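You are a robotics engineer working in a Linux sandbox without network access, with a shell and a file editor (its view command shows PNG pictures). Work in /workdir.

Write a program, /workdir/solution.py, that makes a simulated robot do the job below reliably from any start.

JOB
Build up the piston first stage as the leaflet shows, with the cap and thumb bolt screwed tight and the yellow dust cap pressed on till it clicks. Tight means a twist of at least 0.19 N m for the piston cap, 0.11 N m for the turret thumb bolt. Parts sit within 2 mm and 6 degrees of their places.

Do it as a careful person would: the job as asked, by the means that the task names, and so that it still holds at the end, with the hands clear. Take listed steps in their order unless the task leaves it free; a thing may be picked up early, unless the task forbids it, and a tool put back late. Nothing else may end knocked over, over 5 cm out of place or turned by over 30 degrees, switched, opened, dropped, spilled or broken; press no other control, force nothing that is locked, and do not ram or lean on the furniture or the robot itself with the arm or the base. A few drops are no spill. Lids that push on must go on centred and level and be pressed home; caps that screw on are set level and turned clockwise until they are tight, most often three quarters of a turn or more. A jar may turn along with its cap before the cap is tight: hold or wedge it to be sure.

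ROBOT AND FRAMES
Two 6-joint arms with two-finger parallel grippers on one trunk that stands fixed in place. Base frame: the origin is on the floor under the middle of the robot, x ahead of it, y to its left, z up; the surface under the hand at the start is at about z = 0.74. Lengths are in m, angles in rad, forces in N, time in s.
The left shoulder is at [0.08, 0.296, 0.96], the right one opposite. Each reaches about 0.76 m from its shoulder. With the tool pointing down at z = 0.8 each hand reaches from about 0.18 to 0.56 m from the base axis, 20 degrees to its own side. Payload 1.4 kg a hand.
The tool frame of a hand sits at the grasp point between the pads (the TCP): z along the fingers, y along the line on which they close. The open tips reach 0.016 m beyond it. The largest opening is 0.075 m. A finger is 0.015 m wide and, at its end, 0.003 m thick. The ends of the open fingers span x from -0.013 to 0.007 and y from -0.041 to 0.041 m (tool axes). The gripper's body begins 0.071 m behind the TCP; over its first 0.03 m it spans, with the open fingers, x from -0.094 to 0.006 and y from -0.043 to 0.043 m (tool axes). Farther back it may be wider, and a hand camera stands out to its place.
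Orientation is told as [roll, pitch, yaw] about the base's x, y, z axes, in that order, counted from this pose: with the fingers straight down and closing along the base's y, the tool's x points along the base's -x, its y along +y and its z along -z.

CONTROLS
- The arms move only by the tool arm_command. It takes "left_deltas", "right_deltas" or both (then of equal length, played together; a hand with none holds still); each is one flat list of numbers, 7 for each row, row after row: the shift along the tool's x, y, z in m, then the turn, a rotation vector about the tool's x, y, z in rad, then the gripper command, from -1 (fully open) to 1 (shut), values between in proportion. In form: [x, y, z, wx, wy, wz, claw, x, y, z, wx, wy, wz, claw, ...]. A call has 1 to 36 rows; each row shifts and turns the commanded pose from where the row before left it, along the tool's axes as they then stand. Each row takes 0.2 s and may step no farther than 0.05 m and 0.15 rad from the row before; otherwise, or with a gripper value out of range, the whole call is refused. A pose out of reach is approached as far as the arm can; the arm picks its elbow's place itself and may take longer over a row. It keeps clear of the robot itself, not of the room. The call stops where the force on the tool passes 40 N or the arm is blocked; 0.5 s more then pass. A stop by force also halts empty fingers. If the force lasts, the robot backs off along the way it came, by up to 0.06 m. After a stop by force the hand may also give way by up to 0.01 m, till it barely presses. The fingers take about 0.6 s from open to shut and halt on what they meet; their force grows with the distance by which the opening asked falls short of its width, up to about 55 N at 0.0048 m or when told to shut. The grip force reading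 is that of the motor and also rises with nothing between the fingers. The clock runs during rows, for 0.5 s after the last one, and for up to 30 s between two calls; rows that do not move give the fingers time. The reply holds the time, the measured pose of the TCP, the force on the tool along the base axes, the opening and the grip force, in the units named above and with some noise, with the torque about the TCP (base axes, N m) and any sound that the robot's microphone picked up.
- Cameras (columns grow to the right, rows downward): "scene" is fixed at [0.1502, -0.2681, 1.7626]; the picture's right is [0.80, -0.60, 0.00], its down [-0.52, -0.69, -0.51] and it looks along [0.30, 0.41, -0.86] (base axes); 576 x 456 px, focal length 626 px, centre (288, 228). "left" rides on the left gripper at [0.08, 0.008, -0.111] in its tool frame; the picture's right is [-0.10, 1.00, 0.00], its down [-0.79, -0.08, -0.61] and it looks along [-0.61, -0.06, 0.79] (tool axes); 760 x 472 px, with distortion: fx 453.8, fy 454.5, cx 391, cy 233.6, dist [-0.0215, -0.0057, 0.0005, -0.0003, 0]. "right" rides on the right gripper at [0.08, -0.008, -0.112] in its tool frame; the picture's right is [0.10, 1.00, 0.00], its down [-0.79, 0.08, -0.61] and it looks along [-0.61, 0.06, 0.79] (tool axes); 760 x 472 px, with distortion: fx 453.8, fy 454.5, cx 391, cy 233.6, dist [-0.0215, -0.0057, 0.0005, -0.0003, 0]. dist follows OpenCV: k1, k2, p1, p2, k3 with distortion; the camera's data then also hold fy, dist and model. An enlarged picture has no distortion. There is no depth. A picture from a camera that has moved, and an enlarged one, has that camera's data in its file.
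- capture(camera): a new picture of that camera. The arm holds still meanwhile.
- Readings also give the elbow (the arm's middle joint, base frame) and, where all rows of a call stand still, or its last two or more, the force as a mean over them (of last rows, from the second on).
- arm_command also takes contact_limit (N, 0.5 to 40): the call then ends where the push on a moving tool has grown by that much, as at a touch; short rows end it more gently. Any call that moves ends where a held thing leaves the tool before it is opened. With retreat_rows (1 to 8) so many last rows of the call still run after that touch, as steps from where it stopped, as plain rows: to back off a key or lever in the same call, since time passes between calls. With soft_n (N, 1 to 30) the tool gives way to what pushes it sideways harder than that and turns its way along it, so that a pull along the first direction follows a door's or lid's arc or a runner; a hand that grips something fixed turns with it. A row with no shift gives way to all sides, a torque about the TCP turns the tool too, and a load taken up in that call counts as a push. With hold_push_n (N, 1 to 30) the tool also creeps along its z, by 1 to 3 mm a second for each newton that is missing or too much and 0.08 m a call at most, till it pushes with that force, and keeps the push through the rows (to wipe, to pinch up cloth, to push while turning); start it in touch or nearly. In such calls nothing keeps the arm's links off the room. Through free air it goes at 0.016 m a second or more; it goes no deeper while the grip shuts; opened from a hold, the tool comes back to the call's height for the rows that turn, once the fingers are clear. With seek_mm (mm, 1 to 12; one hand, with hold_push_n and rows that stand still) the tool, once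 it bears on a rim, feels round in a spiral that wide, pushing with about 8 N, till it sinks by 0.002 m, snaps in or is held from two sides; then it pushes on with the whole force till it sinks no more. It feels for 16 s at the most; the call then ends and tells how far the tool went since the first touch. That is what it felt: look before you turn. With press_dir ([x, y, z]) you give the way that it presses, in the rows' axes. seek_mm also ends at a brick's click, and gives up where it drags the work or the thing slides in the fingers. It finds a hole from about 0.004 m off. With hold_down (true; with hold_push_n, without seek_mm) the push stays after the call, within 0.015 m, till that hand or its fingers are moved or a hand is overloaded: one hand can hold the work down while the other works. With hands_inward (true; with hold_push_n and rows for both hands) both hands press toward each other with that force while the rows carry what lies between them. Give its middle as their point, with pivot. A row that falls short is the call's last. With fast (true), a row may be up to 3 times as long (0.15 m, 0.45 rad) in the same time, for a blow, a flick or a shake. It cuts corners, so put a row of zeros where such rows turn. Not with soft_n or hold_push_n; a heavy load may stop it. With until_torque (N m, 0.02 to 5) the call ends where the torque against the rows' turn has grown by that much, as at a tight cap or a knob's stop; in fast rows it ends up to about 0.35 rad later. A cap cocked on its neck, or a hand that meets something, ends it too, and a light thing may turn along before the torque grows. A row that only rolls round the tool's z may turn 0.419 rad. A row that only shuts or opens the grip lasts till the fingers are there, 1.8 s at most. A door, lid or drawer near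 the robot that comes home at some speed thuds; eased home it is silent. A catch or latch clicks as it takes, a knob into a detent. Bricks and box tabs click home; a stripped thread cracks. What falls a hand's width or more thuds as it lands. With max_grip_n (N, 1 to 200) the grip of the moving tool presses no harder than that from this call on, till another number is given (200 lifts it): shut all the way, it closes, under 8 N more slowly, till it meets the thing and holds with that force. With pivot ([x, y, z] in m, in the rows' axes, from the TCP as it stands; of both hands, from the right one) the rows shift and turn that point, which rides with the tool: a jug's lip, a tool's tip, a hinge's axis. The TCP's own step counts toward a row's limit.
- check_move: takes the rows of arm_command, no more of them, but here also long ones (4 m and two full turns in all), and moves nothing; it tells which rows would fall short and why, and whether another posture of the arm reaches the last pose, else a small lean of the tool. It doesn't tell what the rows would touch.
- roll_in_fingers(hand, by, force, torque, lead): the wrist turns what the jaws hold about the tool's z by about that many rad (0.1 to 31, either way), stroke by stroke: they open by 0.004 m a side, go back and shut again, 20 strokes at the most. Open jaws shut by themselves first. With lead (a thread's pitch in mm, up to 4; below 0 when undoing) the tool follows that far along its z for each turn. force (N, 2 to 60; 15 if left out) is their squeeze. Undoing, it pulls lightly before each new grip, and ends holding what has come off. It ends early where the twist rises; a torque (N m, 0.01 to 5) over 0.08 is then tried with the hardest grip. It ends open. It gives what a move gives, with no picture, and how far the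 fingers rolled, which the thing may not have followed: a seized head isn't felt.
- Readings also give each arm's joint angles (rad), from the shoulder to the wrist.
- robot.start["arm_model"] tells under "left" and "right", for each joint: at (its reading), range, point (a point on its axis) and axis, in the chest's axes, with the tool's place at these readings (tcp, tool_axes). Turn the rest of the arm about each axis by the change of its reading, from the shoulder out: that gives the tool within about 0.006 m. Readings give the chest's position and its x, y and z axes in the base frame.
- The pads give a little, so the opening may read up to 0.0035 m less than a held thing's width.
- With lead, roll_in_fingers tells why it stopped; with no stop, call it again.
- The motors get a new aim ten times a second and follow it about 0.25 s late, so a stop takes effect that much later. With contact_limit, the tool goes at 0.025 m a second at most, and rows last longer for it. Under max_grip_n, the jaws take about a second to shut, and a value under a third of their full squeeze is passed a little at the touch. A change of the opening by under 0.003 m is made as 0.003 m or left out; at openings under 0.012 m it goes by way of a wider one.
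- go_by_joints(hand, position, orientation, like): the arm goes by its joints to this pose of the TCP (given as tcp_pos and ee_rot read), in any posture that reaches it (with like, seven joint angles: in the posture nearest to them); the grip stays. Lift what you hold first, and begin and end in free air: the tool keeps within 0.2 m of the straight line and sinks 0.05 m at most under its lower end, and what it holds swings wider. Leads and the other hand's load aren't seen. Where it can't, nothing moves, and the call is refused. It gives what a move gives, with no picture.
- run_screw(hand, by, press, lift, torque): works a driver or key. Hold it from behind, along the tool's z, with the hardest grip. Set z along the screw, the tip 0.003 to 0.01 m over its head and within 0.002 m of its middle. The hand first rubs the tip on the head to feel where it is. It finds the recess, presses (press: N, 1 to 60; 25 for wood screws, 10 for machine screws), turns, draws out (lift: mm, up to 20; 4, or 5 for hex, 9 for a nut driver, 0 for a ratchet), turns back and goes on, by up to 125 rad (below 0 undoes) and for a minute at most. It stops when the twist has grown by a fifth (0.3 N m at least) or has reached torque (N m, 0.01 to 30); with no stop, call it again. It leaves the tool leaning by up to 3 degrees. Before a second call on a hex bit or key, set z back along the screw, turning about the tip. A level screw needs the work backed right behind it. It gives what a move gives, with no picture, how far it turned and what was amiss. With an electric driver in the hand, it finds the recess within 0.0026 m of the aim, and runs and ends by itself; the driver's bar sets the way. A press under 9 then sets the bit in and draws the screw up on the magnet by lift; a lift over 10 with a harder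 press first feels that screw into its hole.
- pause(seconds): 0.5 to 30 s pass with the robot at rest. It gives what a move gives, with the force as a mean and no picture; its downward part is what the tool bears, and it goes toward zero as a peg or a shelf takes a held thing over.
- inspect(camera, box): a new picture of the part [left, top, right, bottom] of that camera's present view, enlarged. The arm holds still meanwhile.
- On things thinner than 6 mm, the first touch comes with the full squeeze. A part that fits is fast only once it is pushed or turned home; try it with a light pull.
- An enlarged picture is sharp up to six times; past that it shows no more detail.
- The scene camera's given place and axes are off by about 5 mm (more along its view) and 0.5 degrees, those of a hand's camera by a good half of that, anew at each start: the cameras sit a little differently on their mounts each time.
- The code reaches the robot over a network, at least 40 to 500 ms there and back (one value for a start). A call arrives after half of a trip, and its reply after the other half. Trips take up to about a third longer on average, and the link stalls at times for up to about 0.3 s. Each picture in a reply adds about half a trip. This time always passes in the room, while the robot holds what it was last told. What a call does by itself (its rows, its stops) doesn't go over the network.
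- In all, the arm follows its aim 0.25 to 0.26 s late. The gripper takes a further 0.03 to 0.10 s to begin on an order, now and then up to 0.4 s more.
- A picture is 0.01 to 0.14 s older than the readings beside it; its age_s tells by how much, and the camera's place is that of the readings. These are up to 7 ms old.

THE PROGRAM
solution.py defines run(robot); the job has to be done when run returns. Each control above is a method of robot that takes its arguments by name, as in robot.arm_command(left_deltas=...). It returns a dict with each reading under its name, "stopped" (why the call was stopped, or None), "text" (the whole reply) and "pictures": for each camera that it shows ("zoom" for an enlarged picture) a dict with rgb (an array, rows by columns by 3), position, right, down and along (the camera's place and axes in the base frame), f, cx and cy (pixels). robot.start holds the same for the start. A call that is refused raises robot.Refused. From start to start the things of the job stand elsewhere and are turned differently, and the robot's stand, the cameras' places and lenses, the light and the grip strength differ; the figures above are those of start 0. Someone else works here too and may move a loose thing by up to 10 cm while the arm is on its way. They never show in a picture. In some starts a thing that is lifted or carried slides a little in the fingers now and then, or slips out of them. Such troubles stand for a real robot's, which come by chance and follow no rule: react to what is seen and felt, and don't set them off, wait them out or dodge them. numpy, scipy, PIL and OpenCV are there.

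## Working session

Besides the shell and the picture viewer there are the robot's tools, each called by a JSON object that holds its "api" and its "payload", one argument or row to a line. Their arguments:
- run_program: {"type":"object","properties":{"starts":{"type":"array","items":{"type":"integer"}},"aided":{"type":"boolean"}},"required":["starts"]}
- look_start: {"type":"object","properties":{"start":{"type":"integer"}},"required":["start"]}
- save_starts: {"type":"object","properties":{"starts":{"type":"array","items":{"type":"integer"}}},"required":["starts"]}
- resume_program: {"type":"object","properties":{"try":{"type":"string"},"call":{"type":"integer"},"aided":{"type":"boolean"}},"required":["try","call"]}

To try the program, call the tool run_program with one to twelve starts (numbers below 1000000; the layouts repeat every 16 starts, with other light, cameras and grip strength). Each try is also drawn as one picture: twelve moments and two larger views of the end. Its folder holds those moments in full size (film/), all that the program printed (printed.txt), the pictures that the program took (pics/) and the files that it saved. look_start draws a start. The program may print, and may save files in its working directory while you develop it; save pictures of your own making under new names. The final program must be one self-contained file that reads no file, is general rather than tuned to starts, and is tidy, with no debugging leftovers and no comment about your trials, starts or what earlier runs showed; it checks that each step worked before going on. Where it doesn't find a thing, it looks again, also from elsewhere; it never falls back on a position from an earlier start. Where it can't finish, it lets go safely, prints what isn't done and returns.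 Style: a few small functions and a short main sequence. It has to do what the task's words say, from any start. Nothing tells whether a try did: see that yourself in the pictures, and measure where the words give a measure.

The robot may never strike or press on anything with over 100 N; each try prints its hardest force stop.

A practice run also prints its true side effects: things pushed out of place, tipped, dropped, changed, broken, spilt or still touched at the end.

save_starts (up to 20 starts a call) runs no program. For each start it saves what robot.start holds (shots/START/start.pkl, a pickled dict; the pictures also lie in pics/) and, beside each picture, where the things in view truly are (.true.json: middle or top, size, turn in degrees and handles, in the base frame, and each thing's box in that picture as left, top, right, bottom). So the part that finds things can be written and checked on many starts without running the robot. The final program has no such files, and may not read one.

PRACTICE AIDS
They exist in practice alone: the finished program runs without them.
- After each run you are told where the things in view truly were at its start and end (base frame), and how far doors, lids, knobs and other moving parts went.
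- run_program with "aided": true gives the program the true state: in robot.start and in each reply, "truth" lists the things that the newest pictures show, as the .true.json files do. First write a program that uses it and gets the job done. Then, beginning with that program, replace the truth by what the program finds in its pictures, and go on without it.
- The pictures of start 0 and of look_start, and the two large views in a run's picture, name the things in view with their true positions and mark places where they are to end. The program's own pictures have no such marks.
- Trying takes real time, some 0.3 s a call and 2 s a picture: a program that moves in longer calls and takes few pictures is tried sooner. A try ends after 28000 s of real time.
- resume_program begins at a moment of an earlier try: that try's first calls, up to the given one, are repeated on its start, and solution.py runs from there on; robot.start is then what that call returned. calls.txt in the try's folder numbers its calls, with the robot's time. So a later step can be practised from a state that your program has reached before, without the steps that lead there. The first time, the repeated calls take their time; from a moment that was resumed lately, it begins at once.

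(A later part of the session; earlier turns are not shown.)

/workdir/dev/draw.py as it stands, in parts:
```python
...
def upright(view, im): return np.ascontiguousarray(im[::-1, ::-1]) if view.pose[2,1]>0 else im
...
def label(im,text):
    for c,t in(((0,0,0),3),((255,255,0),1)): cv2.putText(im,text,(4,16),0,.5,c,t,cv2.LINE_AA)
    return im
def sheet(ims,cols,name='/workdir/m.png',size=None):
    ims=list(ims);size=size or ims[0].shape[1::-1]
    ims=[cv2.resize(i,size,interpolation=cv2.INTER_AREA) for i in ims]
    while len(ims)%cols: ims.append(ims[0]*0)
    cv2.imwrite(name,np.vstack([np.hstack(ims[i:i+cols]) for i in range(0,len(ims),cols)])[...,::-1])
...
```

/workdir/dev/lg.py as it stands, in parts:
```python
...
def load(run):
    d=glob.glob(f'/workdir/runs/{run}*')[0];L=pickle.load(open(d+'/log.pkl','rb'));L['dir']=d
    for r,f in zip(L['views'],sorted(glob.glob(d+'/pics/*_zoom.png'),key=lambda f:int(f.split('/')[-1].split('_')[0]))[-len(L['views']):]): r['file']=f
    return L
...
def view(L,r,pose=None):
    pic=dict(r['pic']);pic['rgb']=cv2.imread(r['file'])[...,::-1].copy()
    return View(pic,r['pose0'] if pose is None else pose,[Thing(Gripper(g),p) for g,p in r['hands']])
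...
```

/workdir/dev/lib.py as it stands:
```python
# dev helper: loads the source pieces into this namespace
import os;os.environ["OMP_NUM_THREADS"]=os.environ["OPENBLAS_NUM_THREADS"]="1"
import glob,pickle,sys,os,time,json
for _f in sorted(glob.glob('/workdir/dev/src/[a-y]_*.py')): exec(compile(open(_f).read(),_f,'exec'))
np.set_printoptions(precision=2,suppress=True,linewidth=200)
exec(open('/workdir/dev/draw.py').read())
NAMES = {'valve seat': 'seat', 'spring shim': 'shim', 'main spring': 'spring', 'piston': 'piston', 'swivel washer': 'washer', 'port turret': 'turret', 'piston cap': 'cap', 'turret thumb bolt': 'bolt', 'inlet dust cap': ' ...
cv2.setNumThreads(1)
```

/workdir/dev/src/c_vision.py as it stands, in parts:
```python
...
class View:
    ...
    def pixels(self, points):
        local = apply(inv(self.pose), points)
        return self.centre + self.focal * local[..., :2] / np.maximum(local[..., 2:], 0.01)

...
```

```bash
cd /workdir/runs; f(){ grep -v '^ \|^Trace' 016_start$1/log.txt | grep -v 'TRUE body\|settle\|gripped\|opened\|CHECKP' | sed 's/None \[\]//; s/ hand err.*//' | cut -c1-190; }; for s in 21; do echo == $s; f $s | sed -n '1,200p'; done
```

```text
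== 21
[44 56s] origin err [ 9. -6.  0.]
[45 56s] TRUE cap [-165.   95.   21.] tilt 91 yaw 79.00 z [-6. 47.]
[45 56s] plan cap left lean 67.50 grip 1 cost 0.51 None
[48 61s] recognise cap 0.39 [-168.     94.53   19.8 ] [-0.96  0.27 -0.02]
[48 61s] trouble the cap lies at another angle
[49 65s] TRUE cap [-165.   95.   21.] tilt 91 yaw 79.00 z [-6. 47.]
[49 65s] plan cap left lean -97.50 grip 0 cost 1.71 (array([ 55. , 159. ,  21.4]), array([0., 1., 0.]))
[52 73s] recognise cap 0.40 [-167.84   96.23   20.93] [-0.97  0.26  0.01]
[55 80s] recognise cap 0.42 [-167.86   96.55   20.44] [-0.97  0.26  0.01]
[56 83s]   creep [  0.86   3.14 -13.97] went [ -0.46   3.42 -14.88]
[58 86s] pick gap 42.20 of 42.80
[62 96s]   creep [ -0.    -0.   -13.61] went [ -2.11   0.03 -14.02]
[66 104s] believed [ 52.69 199.45  18.01] [ 0.  1. -0.]
[66 104s] TRUE cap [ 53. 198.  21.] tilt 90 yaw 0.00 z [-7. 50.]
[66 104s] plan cap left lean 52.50 grip 0 cost 0.56 None
[69 109s] recognise cap 0.55 [ 49.65 194.34  17.49] [ 0.01  1.   -0.01]
[72 116s] recognise cap 0.56 [ 49.44 194.69  17.39] [ 0.01  1.   -0.  ]
[73 118s]   creep [ -0.1    0.   -12.77] went [ -1.85  -0.12 -12.66]
[75 122s] pick gap 42.20 of 42.80
[81 136s] watch xyz [-12.62   5.09 121.74] tilt [ 2.42 -2.07] load [39.74 -0.52 32.7 ] sc [0.61 0.66 0.69] rr
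[92 153s] watch xyz [ -0.49  -3.27 123.1 ] tilt [0.28 1.17] load [39.7  -3.3  31.72] sc [0.66 0.63 0.74] rr
[104 172s] watch xyz [ -0.65   1.25 122.26] tilt [-0.09 -0.28] load [39.56 -3.01 31.76] sc [0.64 0.66 0.75] rr
[112 184s] watch xyz [  0.01   0.2  122.75] tilt [ 0.12 -0.  ] load [39.38 -2.79 31.67] sc [0.67 0.67 0.77] rr
[113 186s]   creep [-0.   -0.   -8.75] went [ 0.08 -0.18 -9.77]
[117 188s] watch xyz [  0.22   0.38 113.07] tilt [0.17 0.05] load [39.23 -2.43 31.73] sc [0.66 0.67 0.75] rr
[119 194s]   creep [ -0.    -0.   -36.07] went [  0.57  -0.69 -35.66]
[123 196s] watch xyz [ 1.3  -0.82 78.47] tilt [0.1  0.58] load [38.17 -2.82 31.36] sc [0.62 0.61 0.66] rr
[123 196s] TRUE cap [  2.   1. 119.] tilt 1 yaw -155.00 z [ 78. 160.]
[126 200s] seen xyz [ 3.12 -1.48 69.62] tilt [-0.07  0.65] sc 0.64 0.17
[126 200s] TRUE cap [ 24.   2. 111.] tilt 28 yaw -149.00 z [ 62. 160.]
[127 200s] seen xyz [ 3.19 -0.42 65.07] tilt [-0.07  0.64] sc 0.00 0.30
[127 200s] TRUE cap [ 24.   2. 111.] tilt 28 yaw -149.00 z [ 62. 160.]
[129 209s] stroke left cost 0.58 angle 150.00 lean 15.00 grip 1
[132 214s] seen xyz [-0.    0.02 61.44] tilt [ 0.02 -0.03] sc 0.13 0.09
[132 214s] TRUE cap [ 24.   2. 111.] tilt 28 yaw -149.00 z [ 62. 160.]
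[136 220s] turned -3 (T 0.08) F [-2.6  1.5 -2.2] T [-0.05 -0.01 -0.03] gap 40.90 ff 30.40 lag [0 0 0 0 0 0] stopped in row 3 (left hand): the torque grew by the amount asked; the commanded p
[138 223s] jump moved [ 0. -1.  2. -2.  1.  1.]
[140 224s] seen xyz [-0.91  1.19 67.07] tilt [-0.08  0.14] sc 0.55 0.16
[140 224s] TRUE cap [ 17.  16. 111.] tilt 27 yaw -151.00 z [ 63. 159.]
[143 228s] turned -3 (T 0.12) F [-2.3  1.  -0.3] T [-0.05 -0.01 -0.04] gap 40.90 ff 30.40 lag [0 0 0 0 0 0] stopped in row 3 (left hand): the torque grew by the amount asked; the commanded p
[145 230s] jump moved [ 0.  1. -2.  2.  1.  2.]
[147 231s] seen xyz [-1.38  1.75 67.26] tilt [-0.18  0.39] sc 0.53 0.14
[147 231s] TRUE cap [ 17.  16. 111.] tilt 27 yaw -152.00 z [ 63. 159.]
[150 241s] turned -146 (T 0.2) F [-1.4  0.1  1.2] T [0.07 0.05 0.08] gap 40.90 ff 30.30 lag [ -1  10 -13 -36   8 -19] 
[153 247s] seen xyz [-0.38  0.55 69.66] tilt [-0.09  0.41] sc 0.35 0.12
[153 247s] TRUE cap [ 20.  -9. 112.] tilt 25 yaw 76.00 z [ 64. 160.]
[156 256s] turned -147 (T 0.3) F [-1.2 -2.2  0.7] T [0.01 0.06 0.08] gap 40.90 ff 30.10 lag [  9  13  -8 -23  40 -31] 
[159 262s] seen xyz [-0.95  1.1  71.77] tilt [-0.52  0.75] sc 0.38 0.13
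[159 262s] TRUE cap [ 19. -11. 112.] tilt 26 yaw -51.00 z [ 63. 160.]
[162 270s] turned -146 (T 0.3) F [-6.1  2.9  1. ] T [-0.12  0.05  0.08] gap 40.90 ff 29.90 lag [ -4  13  -5 -52   6 -25] 
[163 272s] Traceback (most recent call last):
<run_path>.Stopped: the left arm was stopped: out of reach

[163 272s] real 907.29 cpu 22.61
```

```bash
cd /workdir/runs && f(){ grep -v '^ \|^Trace' 016_start$1/log.txt | grep -v 'settle\|gripped\|opened\|CHECKP' | sed 's/None \[\]//; s/ hand err.*//' | cut -c1-210; }; for s in 17 22; do echo == $s; f $s | grep -A32 'lead' | grep -v 'TRUE dust\|seen'; done
```

```text
== 17
[123 191s] lead [ -2.68  -1.65  -3.99 -20.96 -10.17   0.04]
[125 196s] push 4 went [ 5.05  0.66 -0.38] turn [ 0.11 -1.03 -0.27] F [-5.8 -0.7  0.2] T [ 0.02  0.02 -0.03] gap 27.70 ff 26.90 lag [-12   3 -20 -67 -42   6] 
[126 196s] TRUE body [ 0.  0. 43.] tilt 0 yaw -90.00 z [ 0. 86.]
[127 197s] push 8 went [ 6.06  1.87 -0.4 ] turn [ 0.35 -1.2  -0.31] F [-9.4 -1.7  0. ] T [ 0.04  0.08 -0.06] gap 27.70 ff 27.20 lag [ -23   -5  -34 -146  -85    7] 
[128 197s] TRUE body [ 0.  0. 43.] tilt 0 yaw -90.00 z [ 0. 86.]
[129 199s] push 12 went [ 7.37  2.36 -0.17] turn [ 0.53 -1.54 -0.55] F [-11.9   0.   -0.3] T [ 0.03  0.17 -0.08] gap 27.70 ff 26.60 lag [ -33  -10  -52 -224 -124   11] 
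[130 199s] TRUE body [ 0.  0. 43.] tilt 0 yaw -90.00 z [ 0. 86.]
[131 201s] push 16 went [ 8.58  2.94 -0.41] turn [ 0.64 -1.71 -0.6 ] F [-16.5   0.8   0.4] T [ 0.06  0.17 -0.05] gap 27.70 ff 26.70 lag [ -43  -18  -66 -305 -165   11] 
[132 201s] TRUE body [ 0.  0. 43.] tilt 0 yaw -90.00 z [ 0. 86.]
[133 204s] stopped F [-1.  -0.4 -0.4] T [0.02 0.08 0.03] gap 27.70 ff 26.60 lag [0 0 0 0 0 0] stopped in row 3 (right hand): the arm was blocked; the commanded pose is now the measured one ['stops so far: 1', '
[134 206s] eased F [-0.4 -1.6  0. ] T [0.05 0.08 0.  ] gap 27.70 ff 27.10 lag [-1  0 -1 39 23 -1] None ['stops so far: 1']
[137 208s] TRUE body [ 0.  0. 43.] tilt 0 yaw -90.00 z [ 0. 86.]
[138 208s] TRUE body [ 0.  0. 43.] tilt 0 yaw -90.00 z [ 0. 86.]
[142 220s] real 768.47 cpu 18.17
== 22
[92 115s] lead [ -3.27  -1.33  -3.25 -13.71  -8.14  -0.24]
[94 118s] push 4 went [ 4.08 -0.49  1.3 ] turn [-0.15 -0.49 -0.11] F [-3.6 -0.6  0.5] T [-0.03  0.    0.  ] gap 27.50 ff 30.60 lag [-12   5 -18 -53 -27  -2] 
[95 118s] TRUE body [-0.  0. 43.] tilt 0 yaw -90.00 z [ 0. 86.]
[96 120s] push 8 went [ 5.46 -1.24  1.87] turn [-0.18 -0.65 -0.22] F [-8.5 -0.1 -0.8] T [ 0.06 -0.06 -0.01] gap 27.50 ff 30.10 lag [ -22   -1  -30 -105  -59   -6] 
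[97 120s] TRUE body [-0.  0. 43.] tilt 0 yaw -90.00 z [ 0. 86.]
[98 122s] push 12 went [ 6.26 -1.81  2.36] turn [-0.17 -0.9  -0.51] F [-9.  -0.3 -0.8] T [-0.08  0.06  0.1 ] gap 27.50 ff 30.90 lag [ -34   -6  -43 -158  -86   -5] 
[99 122s] TRUE body [-0.  0. 43.] tilt 0 yaw -90.00 z [ 0. 86.]
[100 124s] push 16 went [ 7.34 -2.78  2.85] turn [-0.25 -1.07 -0.78] F [-15.2  -2.3  -0.3] T [0.01 0.07 0.08] gap 27.50 ff 30.60 lag [ -45  -12  -55 -213 -114   -5] 
[101 124s] TRUE body [-0.  0. 43.] tilt 0 yaw -90.00 z [ 0. 86.]
[102 125s] push 20 went [ 8.72 -3.53  3.01] turn [-0.23 -1.31 -0.96] F [-18.8  -1.6  -1.1] T [-0.01  0.1   0.05] gap 27.50 ff 30.40 lag [ -56  -18  -69 -262 -144   -8] 
[103 125s] TRUE body [-0.  0. 43.] tilt 0 yaw -90.00 z [ 0. 86.]
[104 127s] stopped F [-1.2  1.7 -1.8] T [-0.03  0.08  0.03] gap 27.50 ff 30.10 lag [0 0 0 0 0 0] stopped in row 3 (right hand): the arm was blocked; the commanded pose is now the measured one ['stops so far: 1'
[105 129s] eased F [-0.7  1.1 -2.1] T [0.02 0.06 0.03] gap 27.50 ff 29.70 lag [ 0  0  0 -1  0  0] None ['stops so far: 1']
[108 131s] TRUE body [15.  0. 43.] tilt 0 yaw -93.00 z [ 0. 86.]
[109 131s] TRUE body [15.  0. 43.] tilt 0 yaw -93.00 z [ 0. 86.]
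[113 143s] TRUE cap [ 99. 185.  21.] tilt 90 yaw -91.00 z [-8. 51.]
[113 143s] plan cap left lean 112.50 grip 1 cost 1.83 (array([-143.99,  -21.01,   21.4 ]), array([ 0.71, -0.71,  0.  ]))
[116 150s] recognise cap 0.43 [ 95.25 183.28  19.16] [ 1.   -0.03 -0.02]
[118 155s] recognise cap 0.45 [ 95.28 181.16  18.26] [ 1.   -0.03 -0.01]
```

```bash
cd /workdir/dev && python3 - <<'E'
from lg import *
def extra(r): return [l for l in r['text'].split('\n') if not any(l.startswith(p) for p in ('time_s','chest','truth','left_','right_','left joints','right joints'))]
for run,a,b in (('016_start17',118,136),('016_start22',88,106),('016_start21',162,163)):
    L=load(run);print(run)
    for c in L['calls']:
        if a<=c['n']<=b and c['name']!='inspect':
            T={x['name']:x for x in c['reply'].get('truth') or []};d=T.get('inlet dust cap')
            print(c['n'],d and (d['centre'],d.get('tilt')),[e[:200] for e in extra(c['reply'])],[k for k in c['reply'] if 'sound' in k], c['reply'].get('left_joint angles') if a==162 else '')
S=set()
for d in glob.glob('/workdir/runs/01[2-9]*/log.pkl'):
    for c in pickle.load(open(d,'rb'))['calls']:
        for l in extra(c['reply']):
            if c['name']!='inspect': S.add(''.join(ch for ch in l if not ch.isdigit())[:110])
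for s in sorted(S): print(s)
E
cd ../runs; grep seen 016_start17/log.txt 016_start22/log.txt | cut -c1-100;  for s in 16 24; do grep 'TRUE cap\|watch\|creep' 016_start$s/log.txt | cut -c1-140 | sed -n '3,14p'; done
```

```text
016_start17
118 ([0.322, -0.08, 0.802], 90) [] [] 
121 ([0.326, -0.08, 0.802], 90) [] [] 
124 ([0.326, -0.08, 0.801], 90) [] [] 
125 ([0.33, -0.08, 0.801], 91) [] [] 
127 ([0.33, -0.08, 0.801], 91) [] [] 
129 ([0.33, -0.08, 0.801], 91) [] [] 
131 ([0.33, -0.08, 0.802], 91) [] [] 
133 ([0.317, -0.081, 0.803], 87) ['stops so far: 1', 'stopped in row 3 (right hand): the arm was blocked; the commanded pose is now the measured one'] [] 
134 ([0.326, -0.08, 0.802], 89) ['stops so far: 1'] [] 
135 ([0.328, -0.08, 0.801], 96) ['stops so far: 1'] [] 
136 ([0.33, -0.08, 0.801], 90) ['stops so far: 1'] [] 
016_start22
90 ([0.427, -0.03, 0.802], 89) [] [] 
93 ([0.428, -0.03, 0.802], 89) [] [] 
94 ([0.43, -0.03, 0.802], 89) [] [] 
96 ([0.43, -0.03, 0.802], 89) [] [] 
98 ([0.43, -0.03, 0.802], 89) [] [] 
100 ([0.43, -0.03, 0.802], 89) [] [] 
102 ([0.431, -0.03, 0.802], 89) [] [] 
104 ([0.445, -0.028, 0.802], 89) ['stops so far: 1', 'stopped in row 3 (right hand): the arm was blocked; the commanded pose is now the measured one'] [] 
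105 ([0.445, -0.028, 0.802], 89) ['stops so far: 1'] [] 
106 ([0.445, -0.028, 0.801], 90) ['stops so far: 1'] [] 
016_start21
162 ([0.485, -0.118, 0.761], 0) [] [] [0.546, 0.665, 0.0, 1.344, 1.045, 1.306, -1.185]
163 ([0.485, -0.118, 0.761], 0) ["left hand out of reach, approached as far as the arm can: row 1 (row 1: the arm can't take that pose from this posture; short by 0.0 m and 0.052 rad)"] [] [0.545, 0.663, 0.0, 1.346, 1.047, 1.304, -1.183]
heard: thud, thud
left hand out of reach, approached as far as the arm can: row  (row : the arm can't take that pose from this p
left hand out of reach, approached as far as the arm can: row  (row : the arm would meet the other arm; short 
right hand out of reach, approached as far as the arm can: row  (row : the arm would meet the other arm; short
stopped in row  (left hand): the torque grew by the amount asked; the commanded pose is now the measured one
stopped in row  (right hand): the arm was blocked; the commanded pose is now the measured one
stopped in row  (right hand): the held thing left the tool; the commanded pose is now the measured one
stops so far: 
taken
016_start17/log.txt:[126 196s] seen xyz [-0.59  0.93 39.96] tilt [ 0.77 -1.42] sc 0.48 0.57 hand err
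016_start17/log.txt:[128 197s] seen xyz [-0.48  1.29 39.8 ] tilt [ 0.64 -1.52] sc 0.49 0.56 hand err
016_start17/log.txt:[130 199s] seen xyz [-0.61  0.91 39.67] tilt [ 0.55 -1.55] sc 0.50 0.55 hand err
016_start17/log.txt:[132 201s] seen xyz [-0.46  1.13 39.69] tilt [ 0.47 -1.61] sc 0.50 0.48 hand err
016_start17/log.txt:[137 208s] seen xyz [-0.57  0.76 39.97] tilt [ 0.45 -0.97] sc 0.52 0.62 hand err
016_start17/log.txt:[138 208s] seen xyz [-0.56  0.2  40.34] tilt [ 0.55 -0.73] sc 0.54 0.69 hand err
016_start22/log.txt:[95 118s] seen xyz [-0.11  0.03 40.59] tilt [1.92 3.03] sc 0.57 0.41 hand err [1
016_start22/log.txt:[97 120s] seen xyz [-0.16  0.02 40.43] tilt [1.94 3.01] sc 0.58 0.38 hand err [1
016_start22/log.txt:[99 122s] seen xyz [-0.08 -0.03 40.39] tilt [1.93 3.01] sc 0.59 0.35 hand err [0
016_start22/log.txt:[101 124s] seen xyz [-0.14 -0.04 40.24] tilt [1.93 3.  ] sc 0.58 0.31 hand err [
016_start22/log.txt:[103 125s] seen xyz [-0.2  -0.05 40.04] tilt [1.94 2.98] sc 0.56 0.29 hand err [
016_start22/log.txt:[108 131s] seen xyz [-0.34  0.02 39.77] tilt [1.42 2.98] sc 0.42 0.42 hand err [
016_start22/log.txt:[109 131s] seen xyz [-0.35  2.01 40.9 ] tilt [1.26 3.11] sc 0.32 0.44 hand err [
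[69 92s] watch xyz [ -7.23   5.17 109.09] tilt [ 4.23 -2.97] load [37.1   1.26  9.87] sc [0.59 0.59 0.6 ] rr
[80 110s] watch xyz [  0.3   -0.85 120.89] tilt [0.28 0.14] load [36.02  0.09  9.79] sc [0.57 0.59 0.57] rr
[88 121s] watch xyz [  0.01  -0.93 121.28] tilt [-0.08 -0.17] load [35.96 -0.43  9.81] sc [0.58 0.57 0.65] rr
[97 133s] watch xyz [ -0.65  -0.   121.97] tilt [-0.08  0.26] load [35.97 -0.74  9.94] sc [0.58 0.59 0.73] rr
[102 138s] watch xyz [  0.58   0.33 122.05] tilt [-0.16  0.05] load [35.88 -0.01 10.01] sc [0.58 0.57 0.64] rr
[108 145s] watch xyz [ -0.2    0.39 120.88] tilt [ 0.07 -0.32] load [35.93 -0.02  9.89] sc [0.59 0.58 0.69] rr
[109 147s]   creep [-0.   -0.   -6.88] went [-0.68  0.69 -8.18]
[113 150s] watch xyz [ -1.07   1.38 112.65] tilt [ 0.86 -0.08] load [35.95  0.18  9.82] sc [0.59 0.57 0.66] rr
[114 153s]   creep [ -0.    -0.   -35.65] went [ -1.61  -0.02 -35.29]
[116 153s] watch xyz [-1.76  1.84 77.92] tilt [ 0.42 -0.07] load [36.54 -0.07 10.36] sc [0.63 0.56 0.57] lr
[116 153s] TRUE cap [ -2.   2. 119.] tilt 0 yaw 180.00 z [ 78. 160.]
[119 158s] TRUE cap [-17.  15. 111.] tilt 26 yaw 178.00 z [ 61. 161.]
[63 79s]   creep [  0.     0.01 -13.  ] went [ -0.43  -0.03 -12.69]
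[69 91s] watch xyz [  6.12   5.01 124.93] tilt [-2.53 -2.93] load [-31.52  -0.32  24.05] sc [0.39 0.52 0.42] lr
[75 99s] watch xyz [ -0.48  -0.08 121.73] tilt [0.19 0.48] load [-31.31  -0.55  24.41] sc [0.51 0.53 0.43] lr
[77 103s]   creep [-0.   -0.   -7.73] went [ 0.42 -0.46 -7.54]
[79 103s] watch xyz [ -1.62  -0.4  111.18] tilt [-0.47 -0.73] load [-34.06   0.52  26.02] sc [0.56 0.53 0.3 ] lr
[80 107s]   creep [ -0.    -0.   -34.18] went [ -1.11   0.17 -35.48]
[82 107s] watch xyz [-1.59 -0.33 79.58] tilt [0.43 0.02] load [-30.72  -0.36  23.55] sc [0.45 0.54 0.43] lr
[82 107s] TRUE cap [ -2.   0. 121.] tilt 0 yaw 162.00 z [ 80. 162.]
[85 111s] TRUE cap [-14.  -9. 113.] tilt 20 yaw 158.00 z [ 64. 162.]
[86 111s] TRUE cap [-14.  -9. 113.] tilt 20 yaw 158.00 z [ 64. 162.]
[91 126s] TRUE cap [-22.   6. 112.] tilt 26 yaw 155.00 z [ 64. 159.]
[98 146s] TRUE cap [-21.   8. 111.] tilt 27 yaw 153.00 z [ 64. 158.]
```

```bash
cd /workdir/dev && python3 - <<'E'
from lg import *
ims=[]
for run,ns in (('016_start17',(126,132,137)),('016_start22',(95,103,108))):
    L=load(run)
    for r in L['views']:
        if r['n'] in ns:
            v=view(L,r,r['fits'][-1]['cam']);c=v.pixels(np.array([-.045,0,.05]));im=cv2.getRectSubPix((255*(v.rgb/255.)**.6).astype(np.uint8),(300,280),tuple(map(float,c)))
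            ims.append(label(upright(v,cv2.resize(im,None,fx=2,fy=2,interpolation=cv2.INTER_CUBIC)),'%s %d'%(run,r['n'])))
sheet(ims,3)
E
grep -h 'plan dust\|watch' ../runs/016_start17/log.txt | cut -c1-150 | tail -4;  grep -h 'plan dust\|watch' ../runs/016_start22/log.txt | cut -c1-150 | head -7
```

```text
[111 176s] watch xyz [ 0.06 -0.65 55.39] tilt [-0.12  0.56] load [-18.64  -0.15  12.26] sc [0.45 0.5  0.56] rl
[117 186s] watch xyz [-0.82  0.66 55.16] tilt [ 0.61 -1.19] load [-18.59   0.16  13.06] sc [0.46 0.49 0.56] rl
[120 189s] watch xyz [-0.66 -0.17 48.2 ] tilt [ 0.96 -0.89] load [-18.69   0.07  13.2 ] sc [0.49 0.5  0.56] rl
[123 191s] watch xyz [-0.75  0.57 44.17] tilt [ 0.9  -1.21] load [-18.72   0.19  13.25] sc [0.49 0.5  0.6 ] rl
[49 49s] plan dust right lean -37.50 grip 0 cost 0.50 None
[64 83s] watch xyz [-5.67 -2.26 74.27] tilt [1.2 0.9] load [-6.88 -0.32 18.2 ] sc [0.52 0.59 0.58] rl
[71 93s] watch xyz [-0.34  0.12 56.46] tilt [-0.41 -1.51] load [-7.01  0.06 18.17] sc [0.5  0.6  0.54] rl
[74 96s] watch xyz [ 0.42  0.22 56.17] tilt [-1.01 -1.18] load [-7.18  0.45 17.86] sc [0.53 0.58 0.55] rl
[82 108s] watch xyz [ 0.26  0.67 55.68] tilt [-1.   -1.31] load [-7.86  0.98 18.15] sc [0.53 0.59 0.59] rl
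[85 110s] watch xyz [-0.16  0.09 56.66] tilt [-0.09 -0.55] load [-8.01  1.2  18.35] sc [0.51 0.59 0.55] rl
[89 113s] watch xyz [ 0.12  0.3  46.47] tilt [1.91 2.2 ] load [-7.52  0.32 18.66] sc [0.51 0.58 0.52] rl
```

View /workdir/m.png

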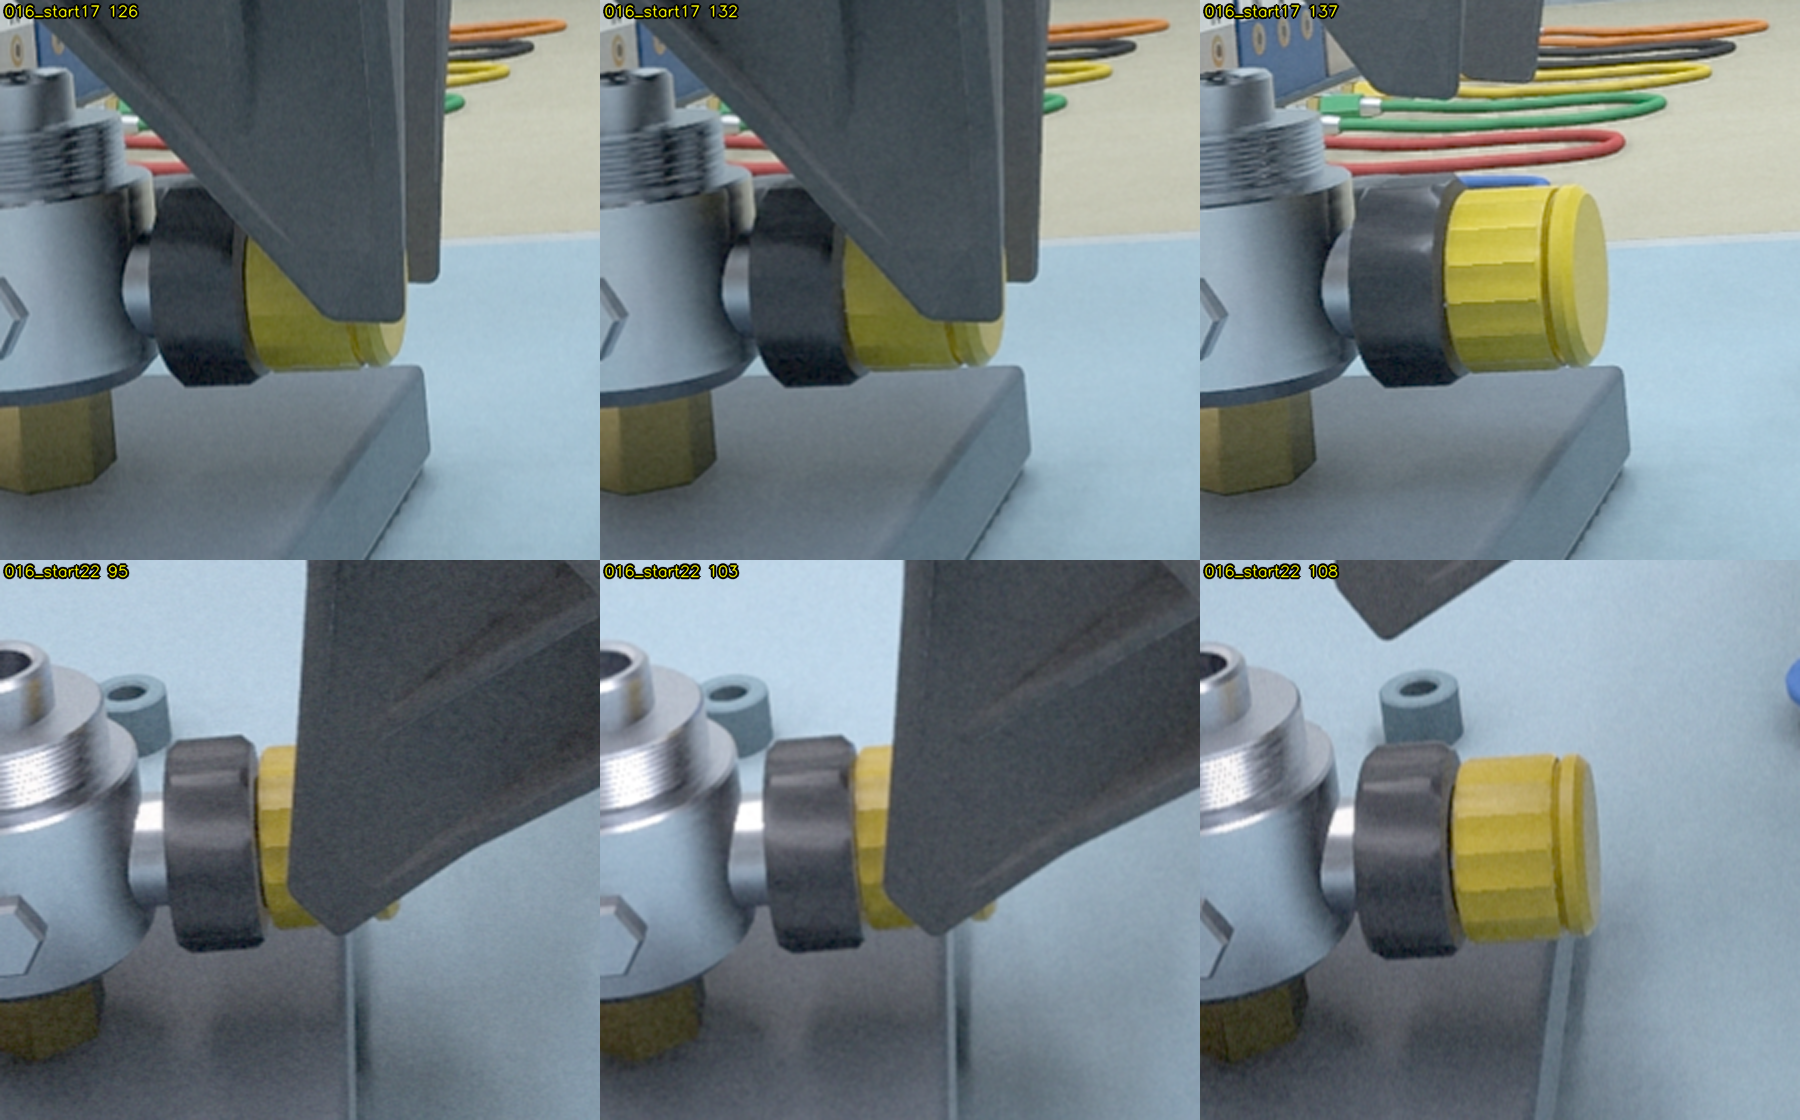

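```bash
cd /workdir; ls; ls dev dev/src; wc -l dev/src/*
```

```text
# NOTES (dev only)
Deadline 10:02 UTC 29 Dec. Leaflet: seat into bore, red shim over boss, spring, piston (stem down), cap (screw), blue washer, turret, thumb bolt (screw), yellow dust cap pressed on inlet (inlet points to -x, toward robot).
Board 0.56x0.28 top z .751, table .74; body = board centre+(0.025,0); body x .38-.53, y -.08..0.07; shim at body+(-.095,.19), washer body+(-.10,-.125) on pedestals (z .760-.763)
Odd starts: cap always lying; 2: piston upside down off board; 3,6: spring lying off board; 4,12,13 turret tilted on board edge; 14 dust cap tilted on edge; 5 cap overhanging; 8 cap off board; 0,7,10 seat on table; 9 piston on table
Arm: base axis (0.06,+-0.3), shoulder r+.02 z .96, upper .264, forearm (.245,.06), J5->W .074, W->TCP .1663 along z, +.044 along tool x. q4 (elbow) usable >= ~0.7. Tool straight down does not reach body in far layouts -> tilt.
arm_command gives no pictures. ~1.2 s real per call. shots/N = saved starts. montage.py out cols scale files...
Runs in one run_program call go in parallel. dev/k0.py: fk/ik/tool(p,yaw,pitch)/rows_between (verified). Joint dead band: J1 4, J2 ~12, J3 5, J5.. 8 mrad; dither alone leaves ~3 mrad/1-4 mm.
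Start 10: left hand stayed 115 mm above command while next to the right hand (cause not shown; maybe self-collision avoidance + command reset).
all_scene.png
dev
kin.py
m.png
m10.png
m2.png
montage.py
pics
runs
shots
solution.py
start0
dev:
ba.py
ba2.py
ba3.py
build.sh
cal1.py
cal2.pkl
cal2.py
draw.py
e1.py
e2.py
e3.py
e4.py
e5.py
ed.py
fake.py
fing.py
harness.py
k0.py
k1.py
k2.py
kerr.py
lg.py
lib.py
meas.py
src
t1.py
t2.py
t3.py
t4.py
t5.py
t6.py
t7.py
t8.py
v0.py
v1.py

dev/src:
a_geom.py
b_shapes.py
c_vision.py
d_arm.py
e_cell.py
f_plan.py
g_find.py
h_work.py
  205 dev/src/a_geom.py
   37 dev/src/b_shapes.py
  159 dev/src/c_vision.py
  192 dev/src/d_arm.py
  130 dev/src/e_cell.py
  130 dev/src/f_plan.py
   36 dev/src/g_find.py
  124 dev/src/h_work.py
 1013 total
```

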